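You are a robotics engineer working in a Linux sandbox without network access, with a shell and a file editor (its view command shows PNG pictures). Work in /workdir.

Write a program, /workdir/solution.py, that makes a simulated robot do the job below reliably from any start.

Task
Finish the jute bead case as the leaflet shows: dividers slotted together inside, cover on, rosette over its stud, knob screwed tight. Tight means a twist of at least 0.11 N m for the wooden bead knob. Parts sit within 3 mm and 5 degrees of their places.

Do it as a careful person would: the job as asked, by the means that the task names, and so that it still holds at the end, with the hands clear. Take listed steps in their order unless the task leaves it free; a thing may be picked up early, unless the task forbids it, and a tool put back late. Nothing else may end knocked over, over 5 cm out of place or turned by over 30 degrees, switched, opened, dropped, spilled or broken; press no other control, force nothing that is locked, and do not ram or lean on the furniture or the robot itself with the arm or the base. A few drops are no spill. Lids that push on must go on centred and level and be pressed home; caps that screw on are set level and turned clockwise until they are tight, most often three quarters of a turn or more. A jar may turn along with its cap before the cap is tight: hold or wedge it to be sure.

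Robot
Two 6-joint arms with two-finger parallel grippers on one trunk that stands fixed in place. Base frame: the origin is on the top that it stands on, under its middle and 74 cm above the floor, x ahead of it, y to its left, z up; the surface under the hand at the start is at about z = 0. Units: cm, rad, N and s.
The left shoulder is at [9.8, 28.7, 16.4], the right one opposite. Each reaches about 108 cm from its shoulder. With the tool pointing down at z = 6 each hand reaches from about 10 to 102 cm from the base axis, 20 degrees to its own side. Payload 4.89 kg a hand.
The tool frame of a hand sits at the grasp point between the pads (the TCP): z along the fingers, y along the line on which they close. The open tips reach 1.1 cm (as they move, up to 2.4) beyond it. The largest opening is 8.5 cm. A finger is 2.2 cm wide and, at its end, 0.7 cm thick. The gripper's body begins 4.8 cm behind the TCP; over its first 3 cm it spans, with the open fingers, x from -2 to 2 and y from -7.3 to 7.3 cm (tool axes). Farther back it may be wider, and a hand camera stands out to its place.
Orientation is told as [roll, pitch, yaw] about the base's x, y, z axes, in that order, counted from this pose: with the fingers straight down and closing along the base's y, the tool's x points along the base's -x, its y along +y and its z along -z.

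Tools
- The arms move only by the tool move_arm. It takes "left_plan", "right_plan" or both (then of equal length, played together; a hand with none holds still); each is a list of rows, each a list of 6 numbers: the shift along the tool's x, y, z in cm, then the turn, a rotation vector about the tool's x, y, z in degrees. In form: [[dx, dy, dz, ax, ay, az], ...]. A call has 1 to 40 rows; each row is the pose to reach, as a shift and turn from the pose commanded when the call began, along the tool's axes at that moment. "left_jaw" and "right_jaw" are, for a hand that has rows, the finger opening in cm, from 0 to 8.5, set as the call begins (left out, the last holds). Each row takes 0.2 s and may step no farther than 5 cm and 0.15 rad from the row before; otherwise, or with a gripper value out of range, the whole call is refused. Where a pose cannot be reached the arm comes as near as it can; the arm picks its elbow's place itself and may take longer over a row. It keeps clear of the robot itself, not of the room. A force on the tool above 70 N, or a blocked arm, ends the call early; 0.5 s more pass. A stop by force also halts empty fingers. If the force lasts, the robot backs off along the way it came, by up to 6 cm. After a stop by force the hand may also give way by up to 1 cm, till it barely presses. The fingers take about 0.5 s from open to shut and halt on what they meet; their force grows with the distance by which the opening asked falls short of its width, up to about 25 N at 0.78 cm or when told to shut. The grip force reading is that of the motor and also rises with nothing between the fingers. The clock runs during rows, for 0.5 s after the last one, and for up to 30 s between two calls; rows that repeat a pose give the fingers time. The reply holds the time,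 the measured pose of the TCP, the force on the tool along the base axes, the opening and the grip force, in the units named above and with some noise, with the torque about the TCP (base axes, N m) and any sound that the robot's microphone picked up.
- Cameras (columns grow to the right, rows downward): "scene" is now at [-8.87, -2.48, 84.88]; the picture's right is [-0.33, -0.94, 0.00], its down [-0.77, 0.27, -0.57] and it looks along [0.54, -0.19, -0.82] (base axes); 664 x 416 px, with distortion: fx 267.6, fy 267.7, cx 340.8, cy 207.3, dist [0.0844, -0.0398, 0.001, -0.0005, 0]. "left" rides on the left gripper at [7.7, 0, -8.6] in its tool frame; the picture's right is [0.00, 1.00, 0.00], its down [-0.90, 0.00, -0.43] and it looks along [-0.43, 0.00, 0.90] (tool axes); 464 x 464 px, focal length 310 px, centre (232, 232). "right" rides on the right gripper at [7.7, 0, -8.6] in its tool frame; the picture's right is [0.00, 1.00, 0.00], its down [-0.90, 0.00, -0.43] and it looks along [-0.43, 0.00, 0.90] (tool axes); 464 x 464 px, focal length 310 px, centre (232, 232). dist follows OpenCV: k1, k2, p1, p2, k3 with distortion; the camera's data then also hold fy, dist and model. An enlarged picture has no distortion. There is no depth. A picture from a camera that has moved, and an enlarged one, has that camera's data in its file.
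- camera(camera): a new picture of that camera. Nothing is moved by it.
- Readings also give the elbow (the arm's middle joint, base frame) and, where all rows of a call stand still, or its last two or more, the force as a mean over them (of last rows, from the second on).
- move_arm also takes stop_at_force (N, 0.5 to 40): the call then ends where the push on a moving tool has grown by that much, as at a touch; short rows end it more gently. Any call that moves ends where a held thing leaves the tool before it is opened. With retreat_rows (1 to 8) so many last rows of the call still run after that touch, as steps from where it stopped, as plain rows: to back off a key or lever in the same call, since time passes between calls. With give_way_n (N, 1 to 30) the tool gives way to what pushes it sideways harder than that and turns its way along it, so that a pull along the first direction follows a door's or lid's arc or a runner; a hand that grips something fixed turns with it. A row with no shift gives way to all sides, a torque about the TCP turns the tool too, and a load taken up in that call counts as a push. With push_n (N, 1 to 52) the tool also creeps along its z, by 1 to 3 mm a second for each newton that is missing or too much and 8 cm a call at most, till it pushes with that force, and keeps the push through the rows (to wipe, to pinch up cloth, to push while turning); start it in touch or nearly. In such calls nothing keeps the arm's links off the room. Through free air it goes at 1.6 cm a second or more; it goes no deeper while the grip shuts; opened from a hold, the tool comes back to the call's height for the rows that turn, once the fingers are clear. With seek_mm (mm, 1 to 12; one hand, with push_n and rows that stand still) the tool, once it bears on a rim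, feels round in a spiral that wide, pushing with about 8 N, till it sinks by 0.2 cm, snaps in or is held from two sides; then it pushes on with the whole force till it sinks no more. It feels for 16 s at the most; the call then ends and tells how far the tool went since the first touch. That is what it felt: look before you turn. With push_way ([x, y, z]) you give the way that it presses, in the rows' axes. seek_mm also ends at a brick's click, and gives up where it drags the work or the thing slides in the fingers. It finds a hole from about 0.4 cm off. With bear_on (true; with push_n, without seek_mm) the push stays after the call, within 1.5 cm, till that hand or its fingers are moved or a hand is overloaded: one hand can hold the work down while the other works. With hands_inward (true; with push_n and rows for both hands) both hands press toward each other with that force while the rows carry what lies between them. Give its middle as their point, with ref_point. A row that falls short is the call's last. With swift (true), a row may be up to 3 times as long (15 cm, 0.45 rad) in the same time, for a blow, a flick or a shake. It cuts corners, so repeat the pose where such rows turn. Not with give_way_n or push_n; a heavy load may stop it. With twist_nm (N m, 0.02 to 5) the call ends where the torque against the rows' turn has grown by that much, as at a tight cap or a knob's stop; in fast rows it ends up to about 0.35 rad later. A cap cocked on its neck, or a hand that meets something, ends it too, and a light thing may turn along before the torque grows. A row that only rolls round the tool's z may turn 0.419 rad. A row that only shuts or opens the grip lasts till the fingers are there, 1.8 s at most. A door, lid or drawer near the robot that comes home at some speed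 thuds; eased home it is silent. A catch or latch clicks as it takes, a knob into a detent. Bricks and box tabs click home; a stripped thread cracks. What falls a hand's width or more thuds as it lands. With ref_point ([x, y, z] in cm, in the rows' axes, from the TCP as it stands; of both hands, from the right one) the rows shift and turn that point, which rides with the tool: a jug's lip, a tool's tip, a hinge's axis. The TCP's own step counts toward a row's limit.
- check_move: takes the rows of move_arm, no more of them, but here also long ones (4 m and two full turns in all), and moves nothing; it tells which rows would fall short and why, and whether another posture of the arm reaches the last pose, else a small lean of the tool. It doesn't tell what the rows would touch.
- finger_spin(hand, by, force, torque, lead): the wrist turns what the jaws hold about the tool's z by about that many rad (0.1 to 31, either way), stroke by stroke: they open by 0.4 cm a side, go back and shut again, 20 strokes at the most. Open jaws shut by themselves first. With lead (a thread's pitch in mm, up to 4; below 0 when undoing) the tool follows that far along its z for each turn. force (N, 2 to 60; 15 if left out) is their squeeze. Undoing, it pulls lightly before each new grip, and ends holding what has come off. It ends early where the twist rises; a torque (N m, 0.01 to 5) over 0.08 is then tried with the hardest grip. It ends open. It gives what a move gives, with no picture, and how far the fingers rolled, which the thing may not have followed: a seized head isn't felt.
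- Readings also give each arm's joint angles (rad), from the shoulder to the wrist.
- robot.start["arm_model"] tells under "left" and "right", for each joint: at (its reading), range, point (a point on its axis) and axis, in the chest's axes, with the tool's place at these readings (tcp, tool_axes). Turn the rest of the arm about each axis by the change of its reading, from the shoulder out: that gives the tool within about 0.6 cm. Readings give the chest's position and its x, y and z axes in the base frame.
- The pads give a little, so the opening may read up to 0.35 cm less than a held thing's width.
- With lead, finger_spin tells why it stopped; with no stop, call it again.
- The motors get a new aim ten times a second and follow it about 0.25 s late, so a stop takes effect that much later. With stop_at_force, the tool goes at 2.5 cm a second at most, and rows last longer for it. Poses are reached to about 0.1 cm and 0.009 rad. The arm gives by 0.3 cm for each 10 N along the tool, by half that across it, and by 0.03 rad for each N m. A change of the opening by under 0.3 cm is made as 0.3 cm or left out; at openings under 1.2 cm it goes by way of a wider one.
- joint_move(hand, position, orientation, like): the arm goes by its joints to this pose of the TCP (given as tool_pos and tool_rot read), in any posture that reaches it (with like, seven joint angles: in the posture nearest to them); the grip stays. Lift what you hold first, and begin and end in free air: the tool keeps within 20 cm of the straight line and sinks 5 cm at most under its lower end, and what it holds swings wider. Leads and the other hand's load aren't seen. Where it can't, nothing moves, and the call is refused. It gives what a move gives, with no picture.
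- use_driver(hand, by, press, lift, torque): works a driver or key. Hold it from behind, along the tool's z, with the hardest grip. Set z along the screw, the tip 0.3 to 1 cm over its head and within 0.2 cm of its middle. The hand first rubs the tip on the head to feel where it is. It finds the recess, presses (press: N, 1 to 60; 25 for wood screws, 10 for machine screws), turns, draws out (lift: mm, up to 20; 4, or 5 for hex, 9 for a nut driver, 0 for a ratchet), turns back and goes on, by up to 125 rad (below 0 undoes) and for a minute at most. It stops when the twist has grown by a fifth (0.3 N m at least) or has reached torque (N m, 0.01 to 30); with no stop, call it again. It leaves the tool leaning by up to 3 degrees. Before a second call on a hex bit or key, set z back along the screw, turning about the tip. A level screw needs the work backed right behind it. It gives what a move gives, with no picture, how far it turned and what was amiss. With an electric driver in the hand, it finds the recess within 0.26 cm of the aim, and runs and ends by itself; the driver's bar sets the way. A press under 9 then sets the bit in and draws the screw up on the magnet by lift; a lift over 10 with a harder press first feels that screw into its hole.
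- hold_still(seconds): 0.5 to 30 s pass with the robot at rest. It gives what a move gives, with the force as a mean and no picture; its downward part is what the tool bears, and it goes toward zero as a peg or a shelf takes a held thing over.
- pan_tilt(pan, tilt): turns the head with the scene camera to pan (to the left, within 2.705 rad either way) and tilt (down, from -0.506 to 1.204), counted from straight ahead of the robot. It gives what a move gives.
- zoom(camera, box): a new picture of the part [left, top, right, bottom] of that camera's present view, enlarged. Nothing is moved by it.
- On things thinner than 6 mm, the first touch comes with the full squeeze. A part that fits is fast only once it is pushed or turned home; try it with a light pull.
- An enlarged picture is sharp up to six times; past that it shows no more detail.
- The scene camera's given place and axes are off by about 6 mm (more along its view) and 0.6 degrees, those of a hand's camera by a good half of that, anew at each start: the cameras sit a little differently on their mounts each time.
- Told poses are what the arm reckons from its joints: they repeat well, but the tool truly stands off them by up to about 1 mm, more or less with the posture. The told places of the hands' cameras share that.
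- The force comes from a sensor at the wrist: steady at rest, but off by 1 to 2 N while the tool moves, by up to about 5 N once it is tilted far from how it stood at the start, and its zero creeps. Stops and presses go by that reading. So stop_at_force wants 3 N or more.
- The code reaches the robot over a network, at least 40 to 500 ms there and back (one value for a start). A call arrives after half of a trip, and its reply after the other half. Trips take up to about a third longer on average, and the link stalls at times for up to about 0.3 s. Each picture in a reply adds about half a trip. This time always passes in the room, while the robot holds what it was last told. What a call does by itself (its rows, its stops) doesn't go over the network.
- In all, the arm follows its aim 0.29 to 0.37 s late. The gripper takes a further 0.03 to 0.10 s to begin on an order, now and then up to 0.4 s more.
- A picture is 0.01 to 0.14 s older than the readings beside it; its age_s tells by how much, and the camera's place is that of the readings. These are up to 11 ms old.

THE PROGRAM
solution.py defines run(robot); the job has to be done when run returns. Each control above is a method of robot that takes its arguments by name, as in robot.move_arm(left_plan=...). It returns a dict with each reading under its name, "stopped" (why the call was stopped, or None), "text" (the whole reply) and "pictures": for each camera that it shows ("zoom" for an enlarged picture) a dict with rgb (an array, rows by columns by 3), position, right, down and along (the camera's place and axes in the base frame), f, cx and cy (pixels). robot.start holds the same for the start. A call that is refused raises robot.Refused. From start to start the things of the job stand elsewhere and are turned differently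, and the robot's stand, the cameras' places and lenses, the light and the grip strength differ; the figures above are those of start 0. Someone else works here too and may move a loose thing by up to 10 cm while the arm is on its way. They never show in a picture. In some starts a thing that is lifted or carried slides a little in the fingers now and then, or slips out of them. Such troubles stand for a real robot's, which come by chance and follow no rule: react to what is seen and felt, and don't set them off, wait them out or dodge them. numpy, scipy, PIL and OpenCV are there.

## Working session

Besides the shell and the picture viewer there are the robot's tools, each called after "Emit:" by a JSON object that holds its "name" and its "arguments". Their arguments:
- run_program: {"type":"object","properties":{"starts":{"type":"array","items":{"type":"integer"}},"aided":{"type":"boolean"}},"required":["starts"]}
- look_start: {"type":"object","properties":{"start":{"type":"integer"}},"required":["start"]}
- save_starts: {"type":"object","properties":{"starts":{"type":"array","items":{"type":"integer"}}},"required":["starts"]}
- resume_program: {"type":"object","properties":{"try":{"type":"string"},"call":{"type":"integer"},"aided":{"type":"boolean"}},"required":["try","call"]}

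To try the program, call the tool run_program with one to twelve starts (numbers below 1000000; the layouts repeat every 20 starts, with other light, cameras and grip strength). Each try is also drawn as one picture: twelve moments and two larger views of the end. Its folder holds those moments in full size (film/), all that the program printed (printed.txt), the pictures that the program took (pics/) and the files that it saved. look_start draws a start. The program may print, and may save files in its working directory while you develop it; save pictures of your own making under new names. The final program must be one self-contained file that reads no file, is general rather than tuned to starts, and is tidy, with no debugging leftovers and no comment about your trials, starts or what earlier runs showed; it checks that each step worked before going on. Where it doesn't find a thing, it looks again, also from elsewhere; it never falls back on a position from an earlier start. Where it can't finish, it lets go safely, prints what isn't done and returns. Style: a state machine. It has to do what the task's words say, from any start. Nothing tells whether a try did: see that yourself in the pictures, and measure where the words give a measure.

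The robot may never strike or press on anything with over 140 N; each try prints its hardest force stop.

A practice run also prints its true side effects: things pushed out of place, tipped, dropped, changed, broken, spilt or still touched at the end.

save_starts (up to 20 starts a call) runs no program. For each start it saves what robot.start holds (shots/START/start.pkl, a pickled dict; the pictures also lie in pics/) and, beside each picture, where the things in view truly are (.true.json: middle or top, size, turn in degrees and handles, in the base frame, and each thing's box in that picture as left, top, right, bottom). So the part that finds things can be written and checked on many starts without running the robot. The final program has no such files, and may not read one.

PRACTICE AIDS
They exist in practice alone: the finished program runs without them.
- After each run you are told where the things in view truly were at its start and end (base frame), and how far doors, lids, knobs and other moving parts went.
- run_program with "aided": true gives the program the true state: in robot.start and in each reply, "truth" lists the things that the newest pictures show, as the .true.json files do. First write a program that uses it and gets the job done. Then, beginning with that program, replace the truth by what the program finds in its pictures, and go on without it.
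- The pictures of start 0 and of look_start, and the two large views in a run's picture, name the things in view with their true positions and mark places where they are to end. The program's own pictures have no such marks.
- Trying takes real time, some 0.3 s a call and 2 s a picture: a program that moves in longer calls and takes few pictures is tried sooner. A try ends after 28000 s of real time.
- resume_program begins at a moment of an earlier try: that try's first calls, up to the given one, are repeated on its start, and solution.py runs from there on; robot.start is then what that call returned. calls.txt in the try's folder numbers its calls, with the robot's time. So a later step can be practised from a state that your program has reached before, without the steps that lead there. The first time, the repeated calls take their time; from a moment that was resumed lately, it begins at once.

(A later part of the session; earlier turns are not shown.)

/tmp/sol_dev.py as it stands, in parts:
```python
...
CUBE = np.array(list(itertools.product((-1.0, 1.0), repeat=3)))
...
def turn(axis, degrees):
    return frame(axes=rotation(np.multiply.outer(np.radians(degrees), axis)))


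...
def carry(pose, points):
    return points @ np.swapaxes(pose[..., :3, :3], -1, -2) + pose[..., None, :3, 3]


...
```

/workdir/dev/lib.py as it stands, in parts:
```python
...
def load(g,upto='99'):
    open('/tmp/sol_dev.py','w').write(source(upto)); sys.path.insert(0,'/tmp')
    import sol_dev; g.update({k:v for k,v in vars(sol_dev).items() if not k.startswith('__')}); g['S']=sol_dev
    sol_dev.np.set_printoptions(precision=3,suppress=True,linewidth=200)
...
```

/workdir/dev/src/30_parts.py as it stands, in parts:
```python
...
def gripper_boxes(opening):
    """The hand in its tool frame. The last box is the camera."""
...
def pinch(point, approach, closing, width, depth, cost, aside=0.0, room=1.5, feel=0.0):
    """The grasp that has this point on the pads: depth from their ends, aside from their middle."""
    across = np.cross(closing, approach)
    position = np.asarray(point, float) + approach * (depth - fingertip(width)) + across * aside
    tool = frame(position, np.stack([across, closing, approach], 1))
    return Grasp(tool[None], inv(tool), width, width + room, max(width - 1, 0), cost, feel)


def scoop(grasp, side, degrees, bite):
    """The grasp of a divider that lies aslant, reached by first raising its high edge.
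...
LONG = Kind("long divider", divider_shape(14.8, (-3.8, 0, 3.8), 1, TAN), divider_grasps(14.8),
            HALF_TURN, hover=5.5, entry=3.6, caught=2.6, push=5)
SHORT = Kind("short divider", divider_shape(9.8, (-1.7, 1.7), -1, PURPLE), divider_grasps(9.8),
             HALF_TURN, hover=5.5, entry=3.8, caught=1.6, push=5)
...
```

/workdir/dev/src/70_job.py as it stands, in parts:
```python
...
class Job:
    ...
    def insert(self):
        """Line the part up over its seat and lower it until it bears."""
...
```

```bash
cd /workdir && sed -n 330,640p dev/src/70_*
```

```text
        tests = ((lambda *hold: len(self.placings(*hold)), 40),
                 (lambda *hold: next(self.handovers(*hold), None), 3))
        for (test, count), arm in itertools.product(tests, arms):
            useful = (grasp for grasp in self.grasps(arm)
                      if test(arm, grasp.grip, grasp.opening))
            if self.approach(arm, part.pose, list(itertools.islice(useful, count))):
                return self.close
        for arm in arms:
            from_above = sorted(self.grasps(arm), key=lambda grasp: round(grasp.tool[2, 2], 2))
            if self.approach(arm, part.pose, from_above[::len(from_above) // 40 + 1]):
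                return self.close
        return self.shove

    def shove(self):
        """Push a part that no hand can grasp a little toward open ground, with shut fingers."""
        cell, part = self.cell, self.part
        middle = part.pose[:3, 3]
        corners = np.vstack(carry(part.pose @ part.kind.shape.boxes, CUBE)) - middle
        aside, depth, yaw, pitch = combos((0, 0.6, -0.6, 1.2, -1.2), (0.8, 0.5, 0.25, 0.05),
                                          range(0, 360, 90), (0, 25, -25))
        tips = tool_pose(np.stack([0 * aside, aside, -depth], 1), yaw, pitch)
        costs = np.abs(aside) + np.abs(pitch) / 20 - 3 * depth
        for way, arm in itertools.product(cell.ways_out(part), cell.nearest_first(middle)):
            behind = frame(middle + way * ((corners @ way).min() - 1.6),
                           rotation(Z * np.arctan2(way[1], way[0])))
            starts = behind @ tips @ shift(z=-fingertip(0))
            starts = starts[np.argsort(costs + arm.strain(starts))]
            for stroke in frame(np.linspace(0 * way, 3 * way, 4)):
                gaps = cell.gaps(arm, stroke @ starts, gripper_boxes(0), [part], True)
                starts = starts[gaps > 0]
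            if cell.travel(arm, shift(z=3) @ starts[:6], 0.0, stroke @ starts) is not None:
                arm.slide(shift(z=-3.2) @ arm.aim, 0.4, stop_at_force=3)
                arm.slide(stroke @ arm.aim, 0.2, stop_at_force=3)
                arm.slide(frame(5 * Z - way) @ arm.aim, 2.0)
                part.pose, part.near = None, middle
                self.setbacks[part] += 1
                return self.review
        raise Setback(f"no hand can get at the {part.kind.name}")

    def approach(self, arm, pose, grasps):
        """Go to just short of one of the grasps; tell if there was a way."""
        if not grasps:
            return False
        tools = pose @ np.array([grasp.tool for grasp in grasps])
        index = self.cell.travel(arm, tools @ BACK_OFF[-1], grasps[0].opening, tools)
        if index is not None:
            self.arm, self.grasp = arm, grasps[index]
        return index is not None

    def close(self):
        """Make sure that the part is still there, take it, and lift it clear."""
        cell, part, arm, grasp, giver = self.cell, self.part, self.arm, self.grasp, self.holder
        shape, name = part.kind.shape, part.kind.name
        guess = giver.load if giver else part.pose
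        shots = [cell.shoot(each, guess[:3, 3], shape.radius + 1, [part])
                 for each in (arm, giver) if each]
        for shot in shots if giver else ():
            shot.squeeze = giver.squeeze()
        play = leeway(0.3, 5) if giver else leeway((0.2, 0.2, 0.04), (0.7, 0.7, 1.5))
        fit = fit_near(shape, shots, guess, play, 1500)
        if not fit.seen:
            raise Setback(f"the {name} is no longer where it was seen")
        goal = fit.pose @ grasp.tool
        arm.slide(goal @ shift(z=-3), jaw=grasp.opening)
        arm.slide(goal @ shift(z=grasp.feel), 0.35, stop_at_force=4)
        reached = (inv(arm.tool) @ goal)[2, 3] < 0.4
        for pose in fit.pose @ grasp.way[1:] if reached else ():
            arm.slide(pose, 0.15, stop_at_force=8)
        if reached:
            arm.set_jaw(grasp.closed)
        if not reached or not 0.09 < arm.width - grasp.closed < 1.4:
            arm.set_jaw(grasp.opening)
            arm.slide(arm.aim @ BACK_OFF[-1])
            raise Setback(f"the fingers did not get hold of the {name}")
        goal = fit.pose @ grasp.way[-1]
        pose = goal @ shift(y=(inv(goal) @ arm.tool)[1, 3]) @ grasp.grip
        if giver:
            giver.let_go()
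        arm.take_up(part, pose, grasp)
        self.eyes, self.fumbles = [], 0
        if giver:
            giver.slide(giver.aim @ BACK_OFF[-1] @ BACK_OFF[-1])
            cell.park(giver)
        else:
            rise = max(LOW_THINGS - lowest(arm.tool @ arm.hand_boxes()), part.kind.entry + 1)
            arm.slide(shift(z=rise) @ arm.aim, 1.5)
        return self.next_part

    def hand_over(self):
        """Hold the part out, and bring the other hand to a grasp that lets it place the part."""
        cell, giver = self.cell, self.holder
        taker = cell.other(giver)
        for pose, grasp in itertools.islice(self.handovers(giver, giver.grip, giver.grasp.opening), 4):
            cell.park(taker)
            if (cell.travel(giver, [pose @ inv(giver.grip)]) is not None
                    and self.approach(taker, giver.load, [grasp])):
                return self.close
        return self.set_down

    def note_drop(self):
        """Draw back from where the part fell."""
        arm = self.holder
        self.part = arm.part
        self.part.near = arm.let_go()[:3, 3]
        arm.slide(shift(z=6) @ arm.aim, jaw=8.5)
        return self.give_up if self.spent else self.search

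    def set_down(self):
        """Put the part on an open spot, as near the right way up as can be, to take it anew."""
        cell, arm = self.cell, self.holder
        part = self.part = arm.part
        self.setbacks[part] += 1
        boxes = arm.hand_boxes()
        tools = tool_pose((0, 0, 0), *combos(range(-180, 180, 30), range(-80, 81, 10)))
        centred = frame(-(tools @ arm.grip)[:, :3, 3]) @ tools
        raised = shift(z=2 - lowest(centred[:, None] @ boxes)) @ centred
        tools = np.concatenate(cell.open_spots(arm.tool[:3, 3])[:6, None] @ raised)
        tools = tools[cell.gaps(arm, tools, alone=True) > 1]
        poses = tools @ arm.grip
        tools = tools[np.argsort(part.kind.tilt(poses) / 10 + poses[:, 2, 3] + lean_of(tools) / 30
                                 + arm.strain(tools))]
        if cell.travel(arm, tools[:36:3]) is None:
            raise Setback(f"there is no way to a spot for the {part.kind.name}")
        arm.slide(shift(z=-2.4) @ arm.aim, 0.4, stop_at_force=3)
        part.pose = arm.let_go()
        arm.slide(shift(z=2) @ arm.aim @ BACK_OFF[-1], 2.0)
        return self.review

    # ---- putting it in its place

    def carry_over(self):
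        """Carry the part to just over its place; beside the stud, so that this stays in view."""
        cell, part, arm = self.cell, self.part, self.holder
        aside = part.kind.shape.radius + 0.8 if part.on else 0
        seats = self.placings(arm, arm.grip, arm.grasp.opening)[:8]
        goals = [shift(*(-aside * unit(tool[:2, 0])), part.kind.hover) @ tool for tool in seats]
        if not goals or cell.travel(arm, goals, onward=seats) is None:
            return self.hand_over
        return self.align

    def measure(self):
        """See from both hands how the part is held; gives its place as the holder sees it."""
        cell, part, arm = self.cell, self.part, self.holder
        shape, flat = part.kind.shape, part.kind in DIVIDERS
        seat, base = (STUD, part.on.pose) if part.on else (CASE, cell.board)
        points = np.vstack([shape.landmarks(arm.load), seat.landmarks(base)])
        middle = (points.min(0) + points.max(0)) / 2
        radius = norm(points - middle, axis=1).max() + 1
        eyes = [(arm.tool @ arm.lens)[:3, 3]] + self.eyes
        side = cell.look(cell.other(arm), points, radius, 26, eyes, 55, [part.on],
                         part.kind.face(arm.load) if flat else None)
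        arm.follow(arm.aim[None])
        shots = [cell.shoot(arm, middle, radius, [part.on])] + ([side] if side else [])
        self.eyes.append(shots[-1].eye)

        for shot in shots:
            shot.expect(np.concatenate([arm.load @ shape.boxes, cell.things([part.on])]))
        fits = [fit_near(seat, shots[:1], base, leeway((0.15, 0.15, 0.03), (0.05, 0.05, 0.3)))]
        base = fits[0].pose if fits[0].seen else base
        fits += [register(shot, seat, base) for shot in shots[1:]]
        if part.on and all(fit.support < 0.4 for fit in fits) and fits[-1].expected[0] > 15:
            raise Setback("the stud is not where it was")

        for shot in shots:
            shot.expect(cell.things()).squeeze = arm.squeeze()
        turns = (1, 8, 1) if flat else (2, 20, 3) if part.on else (0.3, 6, 6)
        play = leeway((0.5, 0.06, 0.5), turns, arm.tool[:3, :3])
        fit = max((fit_near(shape, shots, arm.load, scale * play, 2500) for scale in (1, 2.5)),
                  key=lambda fit: fit.score)
        if not fit.seen:
            raise Setback(f"the {part.kind.name} is not seen in the hand")
        arm.grip = inv(arm.tool) @ fit.pose
        return base @ part.place

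    def align(self):
        """Measure the part in the hand, and work out the tool pose that seats it."""
        part, arm = self.part, self.holder
        place = self.measure()
        seat = shift(z=part.kind.thread) @ nearest_place(part, arm.load, place)
        self.goal = seat @ inv(arm.grip)
        if norm(difference(arm.aim, self.goal)[3:]) > 0.17:
            raise Setback(f"the {part.kind.name} has turned in the hand")
        return self.insert

    def insert(self):
        """Line the part up over its seat and lower it until it bears."""
        part, arm, kind = self.part, self.holder, self.part.kind
        above = shift(z=kind.hover) @ self.goal
        if norm(difference(arm.aim, above)[3:]) > 0.04:
            arm.slide(shift(z=0.7) @ arm.aim)
        for _ in range(3):
            arm.slide(above, 1.5)
            if norm((arm.load - above @ arm.grip)[:2, 3]) < 0.06:
                break
        arm.slide(shift(z=-0.5) @ self.goal, 0.2 if part.on else 0.3, stop_at_force=kind.push)
        if part.on and arm.tool[2, 3] - self.goal[2, 3] > kind.caught:
            arm.follow(arm.aim[None], push_n=6, seek_mm=3, push_way=list(-arm.aim[2, :3]))
        height = arm.tool[2, 3] - self.goal[2, 3]
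        if height > kind.caught:
            arm.slide(above, 1.0)
            raise Setback(f"the {kind.name} stuck {height:.1f} cm over its seat")
        return self.release

    def release(self):
        arm = self.arm = self.holder
        self.part.pose = arm.let_go()
        arm.slide(shift(z=2) @ arm.aim @ shift(z=-3), 2.0)
        return self.check

    def check(self):
        """Look from both hands at the part that has been let go."""
        cell, part = self.cell, self.part
        middle, radius = (part.pose, 4) if part.on else (cell.board @ shift(z=RIM), 10)
        shots = [self.registered(cell.shoot(arm, middle[:3, 3], radius, [part]))
                 for arm in cell.arms]
        seat = shift(z=part.kind.thread) @ nearest_place(part, part.pose, cell.place_of(part))
        fit = max((fit_near(part.kind.shape, shots, guess, leeway(0.3, 3))
                   for guess in (part.pose, seat)), key=lambda fit: fit.score)
        if fit.seen:
            part.pose = fit.pose
        if not fit.seen or self.judge() not in (self.tick_off, self.screw):
            raise Setback(f"the {part.kind.name} is not seen in its place")
        return self.judge

    def press(self):
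        """Push a divider that has stuck on its way in home, at its high end, with shut fingers."""
        cell, part = self.cell, self.part
        self.presses[part] += 1
        along = np.clip(30 * part.pose[2, 0], -1, 1) * (part.kind.shape.boxes[0, 0, 0] - 2)
        spot = shift(along, 0, 1.9 + fingertip(0))
        home = nearest_place(part, part.pose, cell.place_of(part)) @ spot
        touch = frame((part.pose @ spot)[:3, 3], home[:3, :3])
        goals = shift(z=2) @ touch @ turn(Z, [90, -90]) @ TOOL_DOWN
        for arm in cell.nearest_first(home[:3, 3]):
            goals = goals[np.argsort(arm.strain(goals))]
            if cell.travel(arm, goals, 0.0, shift(z=-2) @ goals) is not None:
                above = arm.aim
                arm.slide(frame(home[:3, 3] - 0.3 * Z, above[:3, :3]), 0.3,
                          stop_at_force=4 + 4 * self.presses[part])
                arm.slide(shift(z=3) @ above, 2.0)
                arm.set_jaw(4.0)
                return self.check
        raise Setback(f"no hand can get over the {part.kind.name}")

    def spin(self, way, torque):
        """Take the knob from straight above and turn it until that stops; tell how it stopped."""
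        cell, part = self.cell, self.part
        centre = np.append(cell.place_of(part)[:2, 3], part.pose[2, 3])
        tool = frame(centre) @ FROM_ABOVE.tool
        for arm in cell.nearest_first(centre):
            cell.park(cell.other(arm))
            if cell.travel(arm, [shift(z=3) @ tool], FROM_ABOVE.opening, [tool]) is not None:
                break
        else:
            raise Setback("no hand can get over the knob")
        self.arm = arm
        arm.slide(tool, 0.4, stop_at_force=5)
        for _ in range(5):
            reply = self.robot.finger_spin(hand=arm.side, by=25 * way, force=15, torque=torque,
                                           lead=way * PITCH)
            arm.took(reply)
            if reply["stopped"]:
                break
        return reply["stopped"] or ""

    def unscrew(self):
        """Take the knob off the stud."""
        self.spin(-1, 3 * TWIST)
        part, arm = self.part, self.arm
        holding = arm.width < FROM_ABOVE.width + 0.2
        if holding:
            arm.take_up(part, arm.tool @ FROM_ABOVE.grip, FROM_ABOVE)
        arm.slide(shift(z=5) @ arm.aim, 0.5)
        if not holding:
            raise Setback("the knob did not come off")
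        return self.set_down

    def screw(self):
        """Turn the knob until it is tight, and see that it has gone all the way down."""
        stop = self.spin(1, TWIST)
        cell, part, arm = self.cell, self.part, self.arm
        arm.set_jaw(4.0)
        arm.slide(shift(z=5) @ arm.aim, 2.0)
        if not (self.examine(part, cell.place_of(part)) and self.in_place(part)):
            raise Setback("the knob is not seen all the way down")
        if "rose to the torque" not in stop:
            raise Setback("the knob is not tight yet")
        print(f"The knob has been tightened to {TWIST} N m.")
        return self.tick_off

    # ---- ending

    def give_up(self):
        """Put down what is held, as long as that is possible."""
        if self.holder and self.setbacks[self.part] < SETBACKS_PER_PART + 3:
            return self.set_down
        return self.finish

    def finish(self):
        """Draw both hands back, and tell how far the job has got."""
        left = ", ".join(part.kind.name for part in self.cell.parts if not part.done)
        print(f"Not done: {left}." if left else "The bead case is finished.")
        for arm in self.cell.arms * 2:
            with suppress(Setback, self.robot.Refused):
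                self.cell.park(arm)


def run(robot):
    Job(robot).run()
```

```bash
cd /workdir && cat dev/lib.py dev/build.sh dev/rest.py dev/resume.py dev/snap.py dev/hook_drop.py /tmp/hook_stop2.py dev/log.sh
```

```text
import sys,glob,pickle,time,types
sys.path.insert(0,'/workdir/dev')
def source(upto='99'):
    return ''.join(open(f).read() for f in sorted(glob.glob('/workdir/dev/src/*.py')) if f.split('/')[-1][:2]<=upto)
def load(g,upto='99'):
    open('/tmp/sol_dev.py','w').write(source(upto)); sys.path.insert(0,'/tmp')
    import sol_dev; g.update({k:v for k,v in vars(sol_dev).items() if not k.startswith('__')}); g['S']=sol_dev
    sol_dev.np.set_printoptions(precision=3,suppress=True,linewidth=200)
import numpy as np, cv2
def overlay(shot,items,edges=None,scale=1):
    im=cv2.resize(shot.rgb,None,fx=scale,fy=scale,interpolation=cv2.INTER_CUBIC)
    if edges is not None:
        e=shot.edge_map(edges)
        for (u,v),w in zip(e.points[:-1],e.weight): im[min(int((v+.5)*scale),im.shape[0]-1),min(int((u+.5)*scale),im.shape[1]-1)]=(0,int(255*w),255)
    for shape,pose in items:
        n,p,a,g,q,c,l=shot.match(shape,pose[None],0.04)
        for (u,v),qq in zip((shot.project(p@shot.squeeze[:3,:3].T+shot.squeeze[:3,3])[0]+.5)*scale-.5,q/np.maximum(l,1e-6)): cv2.circle(im,(int(u*16),int(v*16)),22,(0,255,0) if qq>.3 else (255,0,0),-1,cv2.LINE_AA,4)
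    return im
def save(ims,out,cols=4,size=None):
    if size: ims=[cv2.resize(i,(size,size*i.shape[0]//i.shape[1]),interpolation=cv2.INTER_AREA) for i in ims]
    h=max(i.shape[0] for i in ims); w=max(i.shape[1] for i in ims)
    S=np.zeros((h*((len(ims)+cols-1)//cols),w*min(cols,len(ims)),3),np.uint8)
    for k,i in enumerate(ims): S[(k//cols)*h:(k//cols)*h+i.shape[0],(k%cols)*w:(k%cols)*w+i.shape[1]]=i
    cv2.imwrite(out,S[...,::-1])
def sub(f,a,b):
    f=glob.glob(f'/workdir/dev/src/{f}*')[0] if f.isdigit() else f
    s=open(f).read(); assert s.count(a)==1,(f,a,s.count(a)); open(f,'w').write(s.replace(a,b))
def between(f,a,b,new):
    f=glob.glob(f'/workdir/dev/src/{f}*')[0] if f.isdigit() else f
    s=open(f).read(); i=s.index(a); j=s.index(b,i) if b else len(s); open(f,'w').write(s[:i]+new+s[j:])
def shots_of(d):
    import sol_dev as S; out=[]
    for s in d['shots']:
        c=s['camera']; sh=S.Shot(dict(right=c[:3,0],down=c[:3,1],along=c[:3,2],position=c[:3,3],f=s['f'],cx=s['centre'][0]+.5,cy=s['centre'][1]+.5,rgb=s['rgb'] if 'rgb' in s else cv2.imdecode(s['jpg'],1)[...,::-1].copy()),cast=s.get('cast',0),screens=s['screens']); sh.depth=np.float32(s['depth']); sh.squeeze=s.get('squeeze',np.eye(4)); out.append(sh)
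    return out
def true(d,name): return [t for t in d['truth'] if name in t['name']]
#!/bin/sh
# build.sh final | dev [extra hook file]
cd /workdir
if [ "$1" = final ]; then cat dev/src/*.py > solution.py; else cat dev/src/*.py dev/wrap.py $2 > solution.py; fi
python3 -m pyflakes solution.py 2>/dev/null | head; python3 -c "import ast;ast.parse(open('solution.py').read())"
"""sample resting poses of a fallen part, and count those without a grasp"""
import sys,time,pickle,os; sys.path.insert(0,'/workdir/dev')
import snap,numpy as np
from scipy.optimize import linprog
def heights(m,boxes,pts):
    h=np.zeros(len(pts)); o=np.c_[pts,np.full(len(pts),30.)]
    for b in boxes: 
        d=m.ray_depth(o,np.tile([0,0,-1.],(len(pts),1)),b); h=np.maximum(h,np.where(np.isfinite(d),30-d,0))
    return h
def settle(m,boxes,xy,yaw,local,thick):
    """local: footprint points (n,2) of a plate whose normal is z"""
    R=m.turn(m.Z,yaw)[:3,:3]; base=R.copy()
    for it in range(6):
        P=np.c_[local,np.full(len(local),-thick)]@R.T
        h=heights(m,boxes,P[:,:2]+xy)
        r=linprog([1,0,0],A_ub=-np.c_[np.ones(len(P)),P[:,:2]],b_ub=-h,bounds=[(0,20),(-1,1),(-1,1)])
        n=m.unit(np.array([-r.x[1],-r.x[2],1])); R=m.rotation(m.swing(m.Z,n))@base
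    P=np.c_[local,np.full(len(local),-thick)]@R.T; h=heights(m,boxes,P[:,:2]+xy)
    z=(h-P[:,2]).max()
    if z>r.x[0]+thick/n[2]+0.15 or n[2]<0.75: return None
    return m.frame((*xy,z),R)
def sample(m,j,k,n,where):
    c=j.cell; rng=np.random.default_rng(k); out=[]
    for i,p in enumerate(c.parts[:5]): p.pose=c.board@p.place if i<k else j.racked(c.board)[i]; p.done=i<k
    part=j.part=c.parts[k]; part.pose=None; boxes=c.things(); half=part.kind.shape.boxes[0,0,0]
    local=m.combos(np.linspace(-half,half,50),np.linspace(-1.9,1.9,20)).T
    while len(out)<n:
        if where=='rack': lx,ly,yaw=m.RACKS[k]+rng.normal()*2,rng.normal()*.7,90+rng.normal()*8
        else: lx,ly,yaw=rng.uniform(-10,m.RACKS[k]),rng.normal()*3,rng.uniform(0,180)
        at=c.board@m.shift(lx,ly,0)@m.turn(m.Z,yaw)
        p=settle(m,boxes,at[:2,3],np.degrees(np.arctan2(at[1,0],at[0,0])),local,.15)
        if p is not None: out.append(p@m.turn(m.X,90))
    return out
if __name__=='__main__':
    m,j=snap.job_at('runs/026_start36','reach',4,1); c=j.cell
    for where in ('rack','way'):
        for k in (0,1,2,4):
            f=f'/tmp/rest_{where}{k}.pkl'
            P=sample(m,j,k,0,where)
            if not os.path.exists(f): pickle.dump(sample(m,j,k,60,where),open(f,'wb'))
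            P=pickle.load(open(f,'rb')); bad=[]; t=time.time(); rolled=shoved=0
            for p in P:
                j.part.pose=p; g=next((g for a in c.nearest_first(p[:3,3]) for g in j.grasps(a)),None)
                if g is None:
                    w=c.ways_out(j.part); j.part.pose=m.frame(2.3*w[0])@p if len(w) else p
                    g2=next((g for a in c.nearest_first(p[:3,3]) for g in j.grasps(a)),None); shoved+=g2 is not None
                    if g2 is not None: continue
                if g is None: l=np.linalg.inv(c.board)@p; bad.append('(%.1f %.1f z%.1f roll%.0f pitch%.0f yaw%.0f)'%(*l[:3,3],np.degrees(np.arcsin(abs(l[2,2]))),np.degrees(np.arcsin(abs(l[2,0]))),np.degrees(np.arctan2(l[1,0],l[0,0]))%180))
                else: rolled+=not np.allclose(g.tool@g.grip,np.eye(4))
            print(where,k,'no grasp',len(bad),'of',len(P),'rolled',rolled,'shoved',shoved,'%.2fs'%((time.time()-t)/len(P)),*bad[:3])
"""resume.py RUN STATE PARTINDEX [nth] [hookfile]: build solution.py to resume at that state; prints the call number"""
import sys,pickle,os,subprocess
sys.path.insert(0,'/workdir/dev')
run,state,part=sys.argv[1:4]; nth=int(sys.argv[4]) if len(sys.argv)>4 else 0
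if not os.path.exists(run+'/snap.pkl'): sys.exit('no snap')
snaps=[pickle.loads(s) for s in pickle.load(open(run+'/snap.pkl','rb'))]
st,calls=pickle.load(open(run+'/calls.pkl','rb'))
s=[x for x in snaps if x['state']==state and x['part']==int(part)][nth]
off=sum(1 for l in open(run+'/calls.txt') if l[0].isdigit())-len(calls)
open('/tmp/hook_res.py','w').write('_RESUME='+repr(pickle.dumps((st,s)))+'\n'+(open(sys.argv[5]).read() if len(sys.argv)>5 else ''))
subprocess.run(['/workdir/dev/build.sh','dev','/tmp/hook_res.py']); print('resume',run,'call',s['n']+off,'(offset',off,')')
"""job_at(RUN,STATE,PART,nth): a Job restored from a snapshot, with a robot that always arrives"""
import sys,pickle,numpy as np
sys.path.insert(0,'/workdir/dev')
import lib
class Stop(BaseException): pass
def job_at(run,state,part,nth=0):
    open('/tmp/sol_snap.py','w').write(lib.source()+open('/workdir/dev/wrap.py').read()); sys.path.insert(0,'/tmp'); sys.dont_write_bytecode=True
    import sol_snap as m
    st,calls=pickle.load(open(run+'/calls.pkl','rb'))
    for p in st['pictures'].values(): p['rgb']=np.zeros((464,464,3),np.uint8)
    class R:
        start=st
        class Refused(Exception): pass
        def check_move(s,**k): return dict(text='every row is in reach')
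        def __getattr__(s,n): raise Stop(n)
    j=m.Job(R()); s=[x for x in map(pickle.loads,pickle.load(open(run+'/snap.pkl','rb'))) if x['state']==state and x['part']==part][nth]
    m._restore(j,s)
    def follow(a,poses,jaw=None,**o):
        a.tool=a.aim=poses[-1]
        if jaw is not None: a.width=a.jaw=jaw
        print('   move',a.side,len(poses),'->',a.tool[:3,3],'lean %.0f'%m.lean_of(a.tool)); return True
    m.Arm.follow=follow
    return m,j

_NOW=[None,None]; _PLAN=None
def _onstate(j,nm):
    global _PLAN
    _NOW[:]=j,nm
    if _PLAN is None:
        rng=np.random.default_rng(int(abs(np.sum(_REC.start['pictures']['left']['position'])*1e4+np.sum(_REC.start['pictures']['left']['rgb']))))
        _PLAN=_plan(rng); print('PLAN',_PLAN)
def _plan(rng):
    P={int(rng.integers(5)):('carry_over',rng.choice([0.8,0.9,1,1]))}
    for i in (5,6,7): P[i]=[('carry_over',0),('carry_over',0),('carry_over',rng.uniform(.3,1)),('insert',1)][rng.integers(4)]
    return P
def _before(s,name,kw):
    j,nm=_NOW; h=j and j.holder
    if name!='move_arm' or not h or h.side+'_plan' not in kw: return
    i=j.cell.parts.index(h.part); p=_PLAN.get(i)
    if not p or p[0]!=nm: return
    del _PLAN[i]; key,jaw=h.side+'_plan',h.side+'_jaw'; k=int(p[1]*len(kw[key])); print('INJECT',i,p)
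    if k: s._r.move_arm(**{key:kw[key][:k]})
    s._r.move_arm(**{key:[[0]*6]*3,jaw:h.grasp.opening+.5})
    kw.clear(); kw.update({key:[[0]*6]*4,jaw:h.grasp.closed})
def _onstate(j,nm):
    if nm in('check',) or sum(j.setbacks.values())>4: return lambda: None
#!/bin/sh
sed -e 's/stopped in row \([0-9]*\) ([a-z]* hand): the force on the tool changed by.*/touch r\1/' -e 's/stopped in row [0-9]* ([a-z]* hand): the held thing left.*/LEFT TOOL/' -e 's/  */ /g' -e 's/\[ /[/g' -e 's/ \]/]/g' -e 's/ true tilt/ T/' -e 's/ cpu=[0-9]*//' -e 's/move_arm //' "$1/log.txt" | grep -v 'measure jute' | awk '/^\[/{printf "%s%s ", (p?"":""), $1; p=1; next}{print; p=0}' | cut -c1-${W:-190}
```

```bash
cd /workdir && cat > /tmp/sc.py <<'E'
import sys; sys.path.insert(0,'dev')
import lib; lib.load(globals(),'30')
im=np.full((420,1600,3),255,np.uint8)
k=0
for side,deg,closing in ((1,32,1),(1,-32,1),(-1,32,-1),(-1,-55,1)):
    approach = turn(Y, 0)[:3, 2] * -side
    g=pinch((3.7,0,1.9*side),approach,Y*closing,0.3,1.3,0)
    s=scoop(g,side,deg,0.65)
    def draw(boxes,col):
        for b in boxes:
            P=carry(b,CUBE)[:,[2,1]]*np.array([1,-1])*36+(200+400*k,210)
            cv2.polylines(im,[cv2.convexHull(np.int32(P))],True,col,1,cv2.LINE_AA)
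    draw(SHORT.shape.boxes,(0,0,0))
    for w,c in zip(s.way,((255,0,0),(0,160,0),(0,0,255),(200,0,200))):
        draw(w@gripper_boxes(s.opening)[[0,4]],c)
    draw(s.way[-1]@s.grip@SHORT.shape.boxes,(120,120,120))
    k+=1
cv2.imwrite('pics/a.png',im[...,::-1])
print(len(SHORT.grasps),len(LONG.grasps))
E
python3 /tmp/sc.py; time python3 dev/rest.py
```

```text
1604 1604
rack 0 no grasp 0 of 60 rolled 20 shoved 0 0.12s
rack 1 no grasp 0 of 60 rolled 13 shoved 0 0.07s
rack 2 no grasp 0 of 60 rolled 22 shoved 2 0.18s
rack 4 no grasp 1 of 60 rolled 14 shoved 1 0.19s (39.6 -0.4 z0.8 roll19 pitch1 yaw88)
way 0 no grasp 0 of 60 rolled 1 shoved 0 0.02s
way 1 no grasp 0 of 60 rolled 1 shoved 0 0.03s
way 2 no grasp 0 of 60 rolled 1 shoved 0 0.03s
way 4 no grasp 0 of 60 rolled 3 shoved 1 0.07s
real	0m44.740s
user	0m43.858s
sys	0m0.089s
```

View /workdir/pics/a.png

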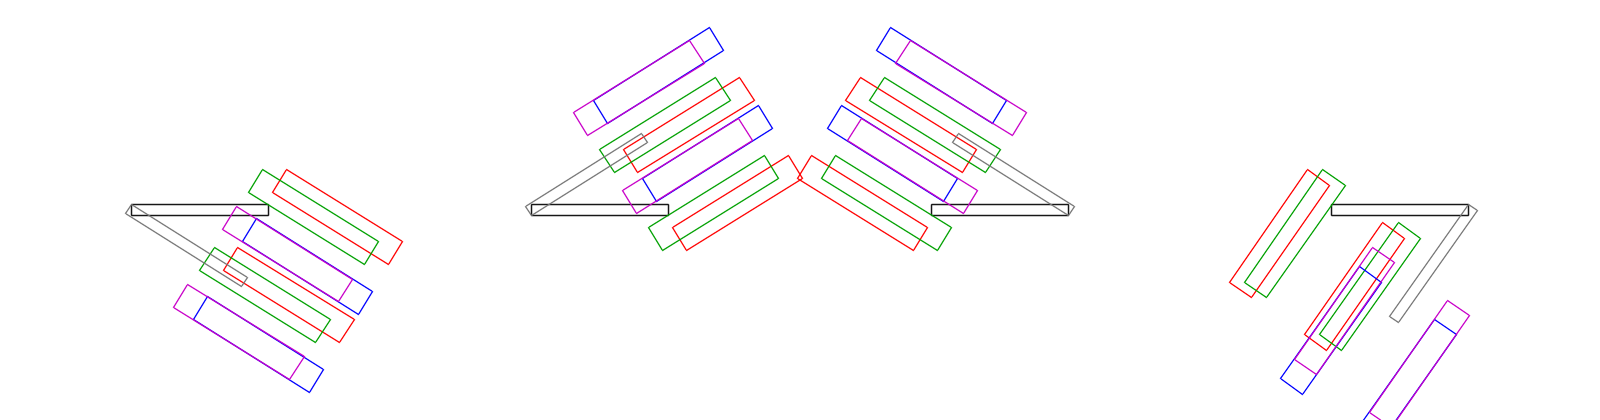

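```bash
cd /workdir && python3 dev/resume.py runs/035_start59 reach 2 1 /tmp/hook_stop2.py; W=150 dev/log.sh runs/035_start59 | grep -n -A12 -m1 'INJECT\|slipped'| head -30
```

```text
resume runs/035_start59 call 127 (offset 0 )
32:Setback: the short divider slipped out of the left hand
33-[note_drop] [search]  #121 f23 spot [75, 50, 32, 32, 30, 29] short x3 sup 0.87 st 0.00 [21 49 38]/[52 69 59] sc 75 [32.79 22.4 1.56] tilt 106.6 yaw 17
34- #127 f24 spot [56, 48] short x2 sup 0.91 st 0.00 [49 37]/[70 67] sc 56 [32.94 22.41 1.9] tilt 108.1 yaw -179.9 ERR [0.24 0.11 0.3] T 108 yaw 0
35-[reach] [close]  #130 f25 close short x1 sup 1.16 st 0.00 [48]/[60] sc 34 [32.8 22.58 1.89] tilt 108.1 yaw -179.6 ERR [0.1 0.28 0.29] T 108 yaw 0
36- #134 left [38.25, 24.68, 14.0] F [0.3, -0.1, -0.4] w 0.0 LEFT TOOL
37-Setback: the short divider slipped out of the left hand
38-[note_drop] [search]  #143 f26 spot [77, 77, 45, 37, 27] short x3 sup 0.84 st 0.00 [40 39 34]/[65 64 66] sc 77 [33.51 23.2 1.92] tilt 106.7 yaw 168.2 
39- #149 f27 spot [54] short x2 sup 0.82 st 0.00 [37 49]/[72 76] sc 55 [33.47 23.05 1.94] tilt 105.4 yaw 168.4 ERR [-0.03 -0.05 0.14] T 108 yaw -11
40- #152 f28 spot [74] short x3 sup 0.78 st 0.00 [40 32 47]/[73 76 71] sc 75 [33.47 23.08 1.93] tilt 109.8 yaw 168.3 ERR [-0.03 -0.02 0.13] T 108 yaw -11
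41- #153 check left hand would fall short: row 11, 12, 13 (row 11: the arm would meet the robot's body; short by 0.3 cm and 0
42- #156 f29 spot [84] short x4 sup 0.73 st 0.00 [38 22 49 36]/[73 77 72 64] sc 85 [33.46 23.14 1.86] tilt 106.7 yaw 168.2 ERR [-0.04 0.04 0.06] T 108 ya
43-[reach] [shove]  #160 left [38.18, 22.75, 3.29] F [-0.1, -0.8, -0.4] w 0.0 touch r13
44-[review]  #167 f30 review jute x2 sup 0.77 st 0.00 [87 52]/[134 124] sc 89 [32.37 0.54 3.51] tilt 0.0 yaw 89.8 ERR [-0.03 0.04 0.01] T 0 yaw -90
```

Emit:
{"name": "resume_program", "arguments": {"try": "035_start59", "call": 127, "aided": true}}

```text
start 59: the program ran to its end; ended at 498 s after 114 calls; force stops 0; side effects: none; picture: runs/036_start59/film.png
truly, at the start (base frame, cm): long card divider middle [32.5, 14.0, 2.8], turned 0.0 degrees; long card divider middle [32.5, 19.5, 2.8], turned 0.0 degrees; short card divider middle [32.5, 25.0, 2.8], turned 0.0 degrees; short card divider middle [32.5, 30.5, 2.8], turned 0.0 degrees; short card divider middle [32.5, 36.0, 2.8], turned 0.0 degrees; bead case cover middle [36.0, -20.2, 3.2], turned -105.0 degrees; pierced rosette middle [9.8, -27.1, 0.5], turned 133.0 degrees; wooden bead knob middle [44.6, -32.6, 1.4], turned 165.0 degrees; bead case leaflet middle [56.4, 1.3, 13.3], turned -86.0 degrees; jute bead case middle [32.5, 0.5, 3.5], turned -90.0 degrees; project board middle [32.5, 0.5, 1.4], turned -90.0 degrees
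truly, at the end (base frame, cm): long card divider middle [34.2, 0.4, 3.3], turned -90.0 degrees; long card divider middle [30.8, 0.5, 3.3], turned -90.0 degrees; short card divider middle [32.5, -3.4, 3.3], turned -1.0 degrees; short card divider middle [32.5, 30.5, 2.8], turned 0.0 degrees; short card divider middle [32.5, 36.0, 2.8], turned 0.0 degrees; bead case cover middle [36.0, -20.2, 3.2], turned -105.0 degrees; pierced rosette middle [9.8, -27.1, 0.5], turned 133.0 degrees; wooden bead knob middle [44.6, -32.6, 1.4], turned 165.0 degrees; jute bead case middle [32.5, 0.5, 3.5], turned -90.0 degrees; project board middle [32.5, 0.5, 1.4], turned -90.0 degrees; bead case leaflet middle [56.4, 1.3, 13.3], turned -86.0 degrees
setbacks 4 | [check] short divider #114 t=497.6 cpu=102
```

```bash
cd /workdir && W=170 dev/log.sh runs/036_start59 | head -70
```

```text
[reach] [close]  #3 f0 close short x1 sup 1.18 st 0.00 [49]/[59] sc 34 [32.84 22.58 1.89] tilt 108.1 yaw -179.6 ERR [0.14 0.28 0.29] T 108 yaw 0
Setback: the fingers did not get hold of the short divider
[find]  #17 f1 spot [60, 55] short x2 sup 0.95 st 0.00 [52 38]/[67 68] sc 60 [32.66 22.26 1.64] tilt 107.2 yaw 179.4 ERR [-0.04 -0.04 0.14] T 107 yaw 0
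 #17 f2 grounded short x2 sup 1.21 st 0.00 [57 59]/[67 68] sc 74 [32.63 22.23 1.54] tilt 106.6 yaw 179.6 ERR [-0.07 -0.07 0.04] T 107 yaw 0
[reach] [close]  #20 f3 close short x1 sup 1.12 st 0.00 [46]/[59] sc 32 [32.67 22.23 1.54] tilt 106.7 yaw 179.7 ERR [-0.03 -0.07 0.04] T 107 yaw 0
 #27 left [38.4, 23.27, 10.34] F [1.0, -0.1, -1.5] w 0.0 LEFT TOOL
Setback: the short divider slipped out of the left hand
[note_drop] [search]  #38 f4 spot [90, 88, 53, 52, 37, 37] short x3 sup 0.88 st 0.00 [44 49 39]/[71 75 69] sc 91 [33.36 22.51 2.23] tilt 91.0 yaw 169.2 ERR [0.06 0.11 0.0
 #44 f5 spot [59, 53] short x2 sup 0.94 st 0.00 [38 51]/[69 67] sc 59 [33.21 22.38 2.29] tilt 90.8 yaw 169.1 ERR [-0.09 -0.02 0.09] T 90 yaw -11
 #44 f6 grounded short x2 sup 0.96 st 0.00 [49 42]/[68 67] sc 52 [33.26 22.48 2.07] tilt 89.9 yaw 168.4 ERR [-0.04 0.08 -0.13] T 90 yaw -11
[reach] [close]  #47 f7 close short x1 sup 0.77 st 0.00 [32]/[59] sc 19 [33.28 22.38 2.08] tilt 89.9 yaw 168.7 ERR [-0.02 -0.02 -0.12] T 90 yaw -11
 #49 left [37.32, 21.58, 4.11] F [0.2, -0.4, 1.3] w 4.81 touch r11
 #51 left [37.33, 21.56, 9.02] F [0.0, -0.3, -0.2] w 2.84 LEFT TOOL
Setback: the short divider slipped out of the left hand
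[note_drop] [search]  #62 f8 spot [91, 70, 59, 38, 38, 37] short x3 sup 0.94 st 0.00 [37 49 44]/[60 69 70] sc 91 [33.5 22.71 2.23] tilt 91.2 yaw 170.7 ERR [-0. 0.11 0.03]
 #68 f9 spot [61, 60] short x2 sup 1.04 st 0.00 [48 42]/[64 60] sc 62 [33.42 22.58 2.23] tilt 91.1 yaw 170.7 ERR [-0.08 -0.02 0.03] T 90 yaw -9
 #68 f10 grounded short x2 sup 1.00 st 0.00 [43 44]/[65 60] sc 50 [33.45 22.59 2.04] tilt 94.4 yaw 171.5 ERR [-0.05 -0.01 -0.16] T 90 yaw -9
[reach] [close]  #71 f11 close short x1 sup 0.63 st 0.00 [29]/[65] sc 15 [33.43 22.6 2.04] tilt 94.4 yaw 170.7 ERR [-0.07 0. -0.16] T 90 yaw -9
Setback: the fingers did not get hold of the short divider
[find]  #83 f12 spot [69, 36] short x2 sup 1.00 st 0.00 [49 50]/[68 74] sc 70 [33.38 22.29 2.28] tilt 89.1 yaw 165.4 ERR [-0.02 -0.01 0.08] T 90 yaw -14
 #83 f13 grounded short x2 sup 0.98 st 0.00 [51 47]/[68 74] sc 58 [33.34 22.23 2.05] tilt 89.1 yaw 164.3 ERR [-0.06 -0.07 -0.15] T 90 yaw -14
[reach] [close]  #86 f14 close short x1 sup 0.69 st 0.00 [28]/[59] sc 16 [33.29 22.22 2.05] tilt 89.2 yaw 164.7 ERR [-0.11 -0.08 -0.15] T 90 yaw -14
 #88 left [37.39, 21.12, 4.08] F [0.2, 0.5, 1.3] w 4.81 touch r11
[carry_over] [hand_over] [close]  #96 f15 close short x2 sup 0.77 st 0.00 [32 26]/[51 56] sc 35 [33.86 0.09 13.96] tilt 46.4 yaw 179.7 ERR [-0.04 -0.11 -0.04] T 46 yaw 0
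[carry_over] [align]  #110 f17 measure short x2 sup 0.87 st 0.00 [6 38]/[9 62] sc 30 [32.56 -3.29 8.75] tilt 0.4 yaw -179.9 ERR [0.06 0.01 -0.05] T 0 yaw 0
 #110 f18 measure short x2 sup 0.94 st 0.00 [7 42]/[11 62] sc 34 [32.56 -3.26 8.77] tilt 0.9 yaw -179.5 ERR [0.06 0.04 -0.03] T 0 yaw 0
[insert]  #112 right [29.0, -3.26, 6.07] F [0.4, -0.5, 0.2] w 0.29 touch r21
[release] [check] 
```

```bash
cd /workdir && cat dev/moves.py dev/tr.py dev/wrap.py; sed -n 1,3p runs/036_start59/calls.txt | cut -c1-200; ls runs/036_start59 runs/036_start59/pics | head -60
```

```text
"""moves.py RUN SIDE NAME FROM TO"""
import pickle,sys
run,h,name,a,b=sys.argv[1:6]
st,calls=pickle.load(open(run+'/calls.pkl','rb'))
for i,(n,k,r) in list(enumerate(calls))[int(a)-1:int(b)]:
    if n=='move_arm':
        T=[t for t in r.get('truth',[]) if name in t['name']]; p=r[h+'_tool_pos']
        t=min(T,key=lambda t:sum((x-y)**2 for x,y in zip(t['centre'],p))) if T else None
        print(i+1,p,r[h+'_wrist_force'],r[h+'_gripper_width'],(r['stopped'] or '')[26:50],t and (t['centre'],t['tilt'],round(t['yaw'])))
"""tr.py RUN NAME [from]: where a thing truly was, call by call (changes only)"""
import sys,pickle,numpy as np
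st,calls=pickle.load(open(sys.argv[1]+'/calls.pkl','rb')); last=None
for i,(n,kw,r) in enumerate(calls,1):
    if isinstance(r,str) or i<int((sys.argv+[0])[3]): continue
    T=[(t['centre'],t['tilt'],round(t['yaw'])) for t in r.get('truth',[]) if sys.argv[2] in t['name']]
    if T and T!=last: print(i,n,r.get('t'),T,'L',r.get('left_tool_pos'),'R',r.get('right_tool_pos')); last=T


# ===================== DEV WRAPPER =====================
import pickle as _pk, sys as _sys, time as _time, traceback as _tb, contextlib as _cl
np.set_printoptions(precision=2,suppress=True,linewidth=220)
class _Rec:
    def __init__(s,robot): s._r=robot; s.start=robot.start; s.Refused=robot.Refused; s.calls=[]; s.last=robot.start; s.truth=robot.start.get('truth'); s.t=0
    def __getattr__(s,name):
        def call(**kw):
            hook=globals().get('_before')
            if hook: hook(s,name,kw)
            try: r=getattr(s._r,name)(**kw)
            except s.Refused as e:
                s.calls.append((name,kw,str(e))); print('   REFUSED',name,e); raise
            s.calls.append((name,kw,{k:({c:{a:b for a,b in p.items() if a!='rgb'} for c,p in v.items()} if k=='pictures' else v) for k,v in r.items()}))
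            s.truth=r.get('truth',s.truth); s.t=r.get('t',s.t)
            if name not in('camera','zoom','check_move'):
                ex=[l for l in r['text'].split('\n') if not l.startswith(('t:','left_','right_','chest','head','left joints','right joints'))]
                h=kw.get('hand') or ('left' if 'left_plan' in kw else 'right')
                if ex or r['stopped']: print(f'   #{len(s.calls)}',name,h,r[h+'_tool_pos'],'F',r[h+'_wrist_force'],'w',r[h+'_gripper_width'],r['stopped'] or '',' | '.join(ex)[:160].replace('the force on the tool changed by as much as was asked; commanded pose now lies on the row\'s line','touch'))
            elif name=='check_move' and 'every row' not in r['text']: print(f'   #{len(s.calls)} check',r['text'][:110].replace('\n',' '))
            return r
        return call
_REC=None; _FITS=[]; _SNAP=[]
def _snap(j,nm):
    c=j.cell; ix=lambda p:None if p is None else c.parts.index(p); g=lambda x:x and dict(vars(x))
    return _pk.dumps(dict(n=len(_REC.calls),state=nm,board=c.board,leaflet=c.leaflet,parts=[(p.pose,p.near,p.done) for p in c.parts],part=ix(j.part),arm=j.arm and c.arms.index(j.arm),grasp=g(j.grasp),goal=j.goal,
      arms=[dict(mount=a.mount,cast=a.cast,aim=a.aim,jaw=a.jaw,tool=a.tool,width=a.width,part=ix(a.part),grip=a.grip,grasp=g(a.grasp),least_width=a.least_width) for a in c.arms]))
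def _restore(j,s):
    c=j.cell; P=lambda i:None if i is None else c.parts[i]; G=lambda d:d and Grasp(**{k:d[k] if k in d else d["tool"][None] if k=="way" else inv(d["tool"]) for k in Grasp.__dataclass_fields__})
    c.board,c.leaflet=s['board'],s['leaflet']
    for p,v in zip(c.parts,s['parts']): p.pose,p.near,p.done=v
    for a,d in zip(c.arms,s['arms']): vars(a).update(d); a.part=P(d['part']); a.grasp=G(d['grasp'])
    j.part,j.arm,j.grasp,j.goal=P(s['part']),None if s['arm'] is None else c.arms[s['arm']],G(s['grasp']),s['goal']
    return getattr(j,s['state'])
def _name(shape):
    for n,s in (('long',LONG.shape),('short',SHORT.shape),('cover',COVER),('rosette',ROSETTE),('knob',KNOB),('jute',CASE),('leaflet',LEAFLET),('stud',STUD)):
        if shape is s or (shape.boxes is s.boxes and len(s.boxes)): return n
    return '?'
def _err(n,pose):
    c=pose[:3,3]+pose[:3,2]*{'cover':1.6,'stud':1.6,'jute':3.5,'leaflet':13.3}.get(n,0)+pose[:3,0]*{'leaflet':9.5}.get(n,0)
    T=[t for t in (_REC.truth or []) if {'stud':'cover','jute':'jute bead case'}.get(n,n) in t['name']]
    s=f'{c} tilt {degrees_between(pose[:3,2],Z):.1f} yaw {np.degrees(np.arctan2(pose[1,0],pose[0,0])):.1f}'
    if T:
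        t=min(T,key=lambda t:norm(c-t['centre'])); s+=f"  ERR {c-t['centre']} true tilt {t['tilt']} yaw {t['yaw']:.0f}"
    return s
def _note(tag,shape,shots,f):
    n=_name(shape)
    print(f'   #{len(_REC.calls)} f{len(_FITS)} {tag} {n} x{len(shots)}',f'sup {f.support:.2f} st {f.stained:.2f} {np.round(f.found).astype(int)}/{np.round(f.expected).astype(int)}{"" if f.seen else " UNSEEN"} sc {f.score:.0f} {_err(n,f.pose)}' if f else None)
    hook=globals().get('_onfit')
    if hook: hook(len(_FITS),tag,shape,shots,f)
    _FITS.append(None)
def _patch():
    g=globals()
    fn=g['fit_near']
    def fit_near(shape,shots,*a,**k):
        f=fn(shape,shots,*a,**k); who=_sys._getframe(1).f_code.co_name
        if who=='<genexpr>': who=_sys._getframe(2).f_code.co_name
        if who not in('calibrate','<listcomp>','register'): _note(who,shape,shots,f)
        return f
    g['fit_near']=fit_near
    bl=g['best_level']
    def best_level(shape,shots,*a,**k):
        f=bl(shape,shots,*a,**k); _note('level',shape,shots,f[0]); return f
    g['best_level']=best_level
    cal=g['calibrate']
    def calibrate(shots,board):
        m,b=cal(shots,board); s=to_step(m); print('   mount',len(shots),s[:3],np.degrees(s[3:]),'board',_err('jute',b)); return m,b
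    g['calibrate']=calibrate
    cc=g['colour_cast']
    def colour_cast(*a):
        c=cc(*a); print('   cast',c); return c
    g['colour_cast']=colour_cast
    sp=Job.spot
    def spot(self,part,shots,*a,**k):
        f=sp(self,part,shots,*a,**k); _note('spot '+str([int(g.score) for g in f]),part.kind.shape,shots,f[0] if f else None); return f
    Job.spot=spot
    for nm,f in list(vars(Job).items()):
        if callable(f) and nm in _STATES:
            def mk(f,nm):
                def w(self):
                    print(f'[{nm}] {self.part.kind.name if self.part else ""} #{len(_REC.calls)} t={_REC.t} cpu={_time.process_time()-_T0:.0f}')
                    _SNAP.append(_snap(self,nm))
                    hook=globals().get('_onstate')
                    return (hook and hook(self,nm)) or f(self)
                return w
            setattr(Job,nm,mk(f,nm))
_STATES='survey calibrate take_stock find search reach close note_drop carry_over align insert release check screw finish give_up hand_over press shove review unscrew make_way set_down'.split()
_run=run
def run(robot):
    global _REC,_T0
    _T0=_time.process_time(); _REC=_Rec(robot); _patch()
    if '_RESUME' in globals():
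        st,snap=_pk.loads(_RESUME)
        for p in st['pictures'].values(): p['rgb']=np.zeros((464,464,3),np.uint8)
        _REC.start=st; first=Job.survey
        def survey(self): Job.survey=first; return _restore(self,snap)
        Job.survey=survey
    with open('log.txt','w',buffering=1) as f, _cl.redirect_stdout(f):
        try: _run(_REC)
        except Exception: _tb.print_exc(file=f)
    st={k:({c:{a:b for a,b in p.items() if a!='rgb'} for c,p in v.items()} if k=='pictures' else v) for k,v in _REC.start.items()}
    _pk.dump(_SNAP,open('snap.pkl','wb'))
    _pk.dump((st,_REC.calls),open('calls.pkl','wb'))
    L=open('log.txt').read().split('\n')
    print('setbacks',sum(l.startswith('Setback') for l in L),'|',[l for l in L if l][-1][:150])
1 1.2 s move_arm
2 2.7 s move_arm
3 2.8 s check_move
runs/036_start59:
calls.pkl
calls.txt
film
film.png
log.txt
pics
printed.txt
snap.pkl
solution.py

runs/036_start59/pics:
154_zoom.json
154_zoom.png
158_zoom.json
158_zoom.png
170_zoom.json
170_zoom.png
174_zoom.json
174_zoom.png
178_zoom.json
178_zoom.png
191_zoom.json
191_zoom.png
194_zoom.json
194_zoom.png
198_zoom.json
198_zoom.png
201_zoom.json
201_zoom.png
204_zoom.json
204_zoom.png
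208_zoom.json
208_zoom.png
217_zoom.json
217_zoom.png
220_zoom.json
220_zoom.png
224_zoom.json
224_zoom.png
227_zoom.json
227_zoom.png
230_zoom.json
230_zoom.png
234_zoom.json
234_zoom.png
244_zoom.json
244_zoom.png
247_zoom.json
247_zoom.png
250_zoom.json
250_zoom.png
260_zoom.json
260_zoom.png
261_zoom.json
261_zoom.png
274_zoom.json
274_zoom.png
276_right.json
276_right.png
```

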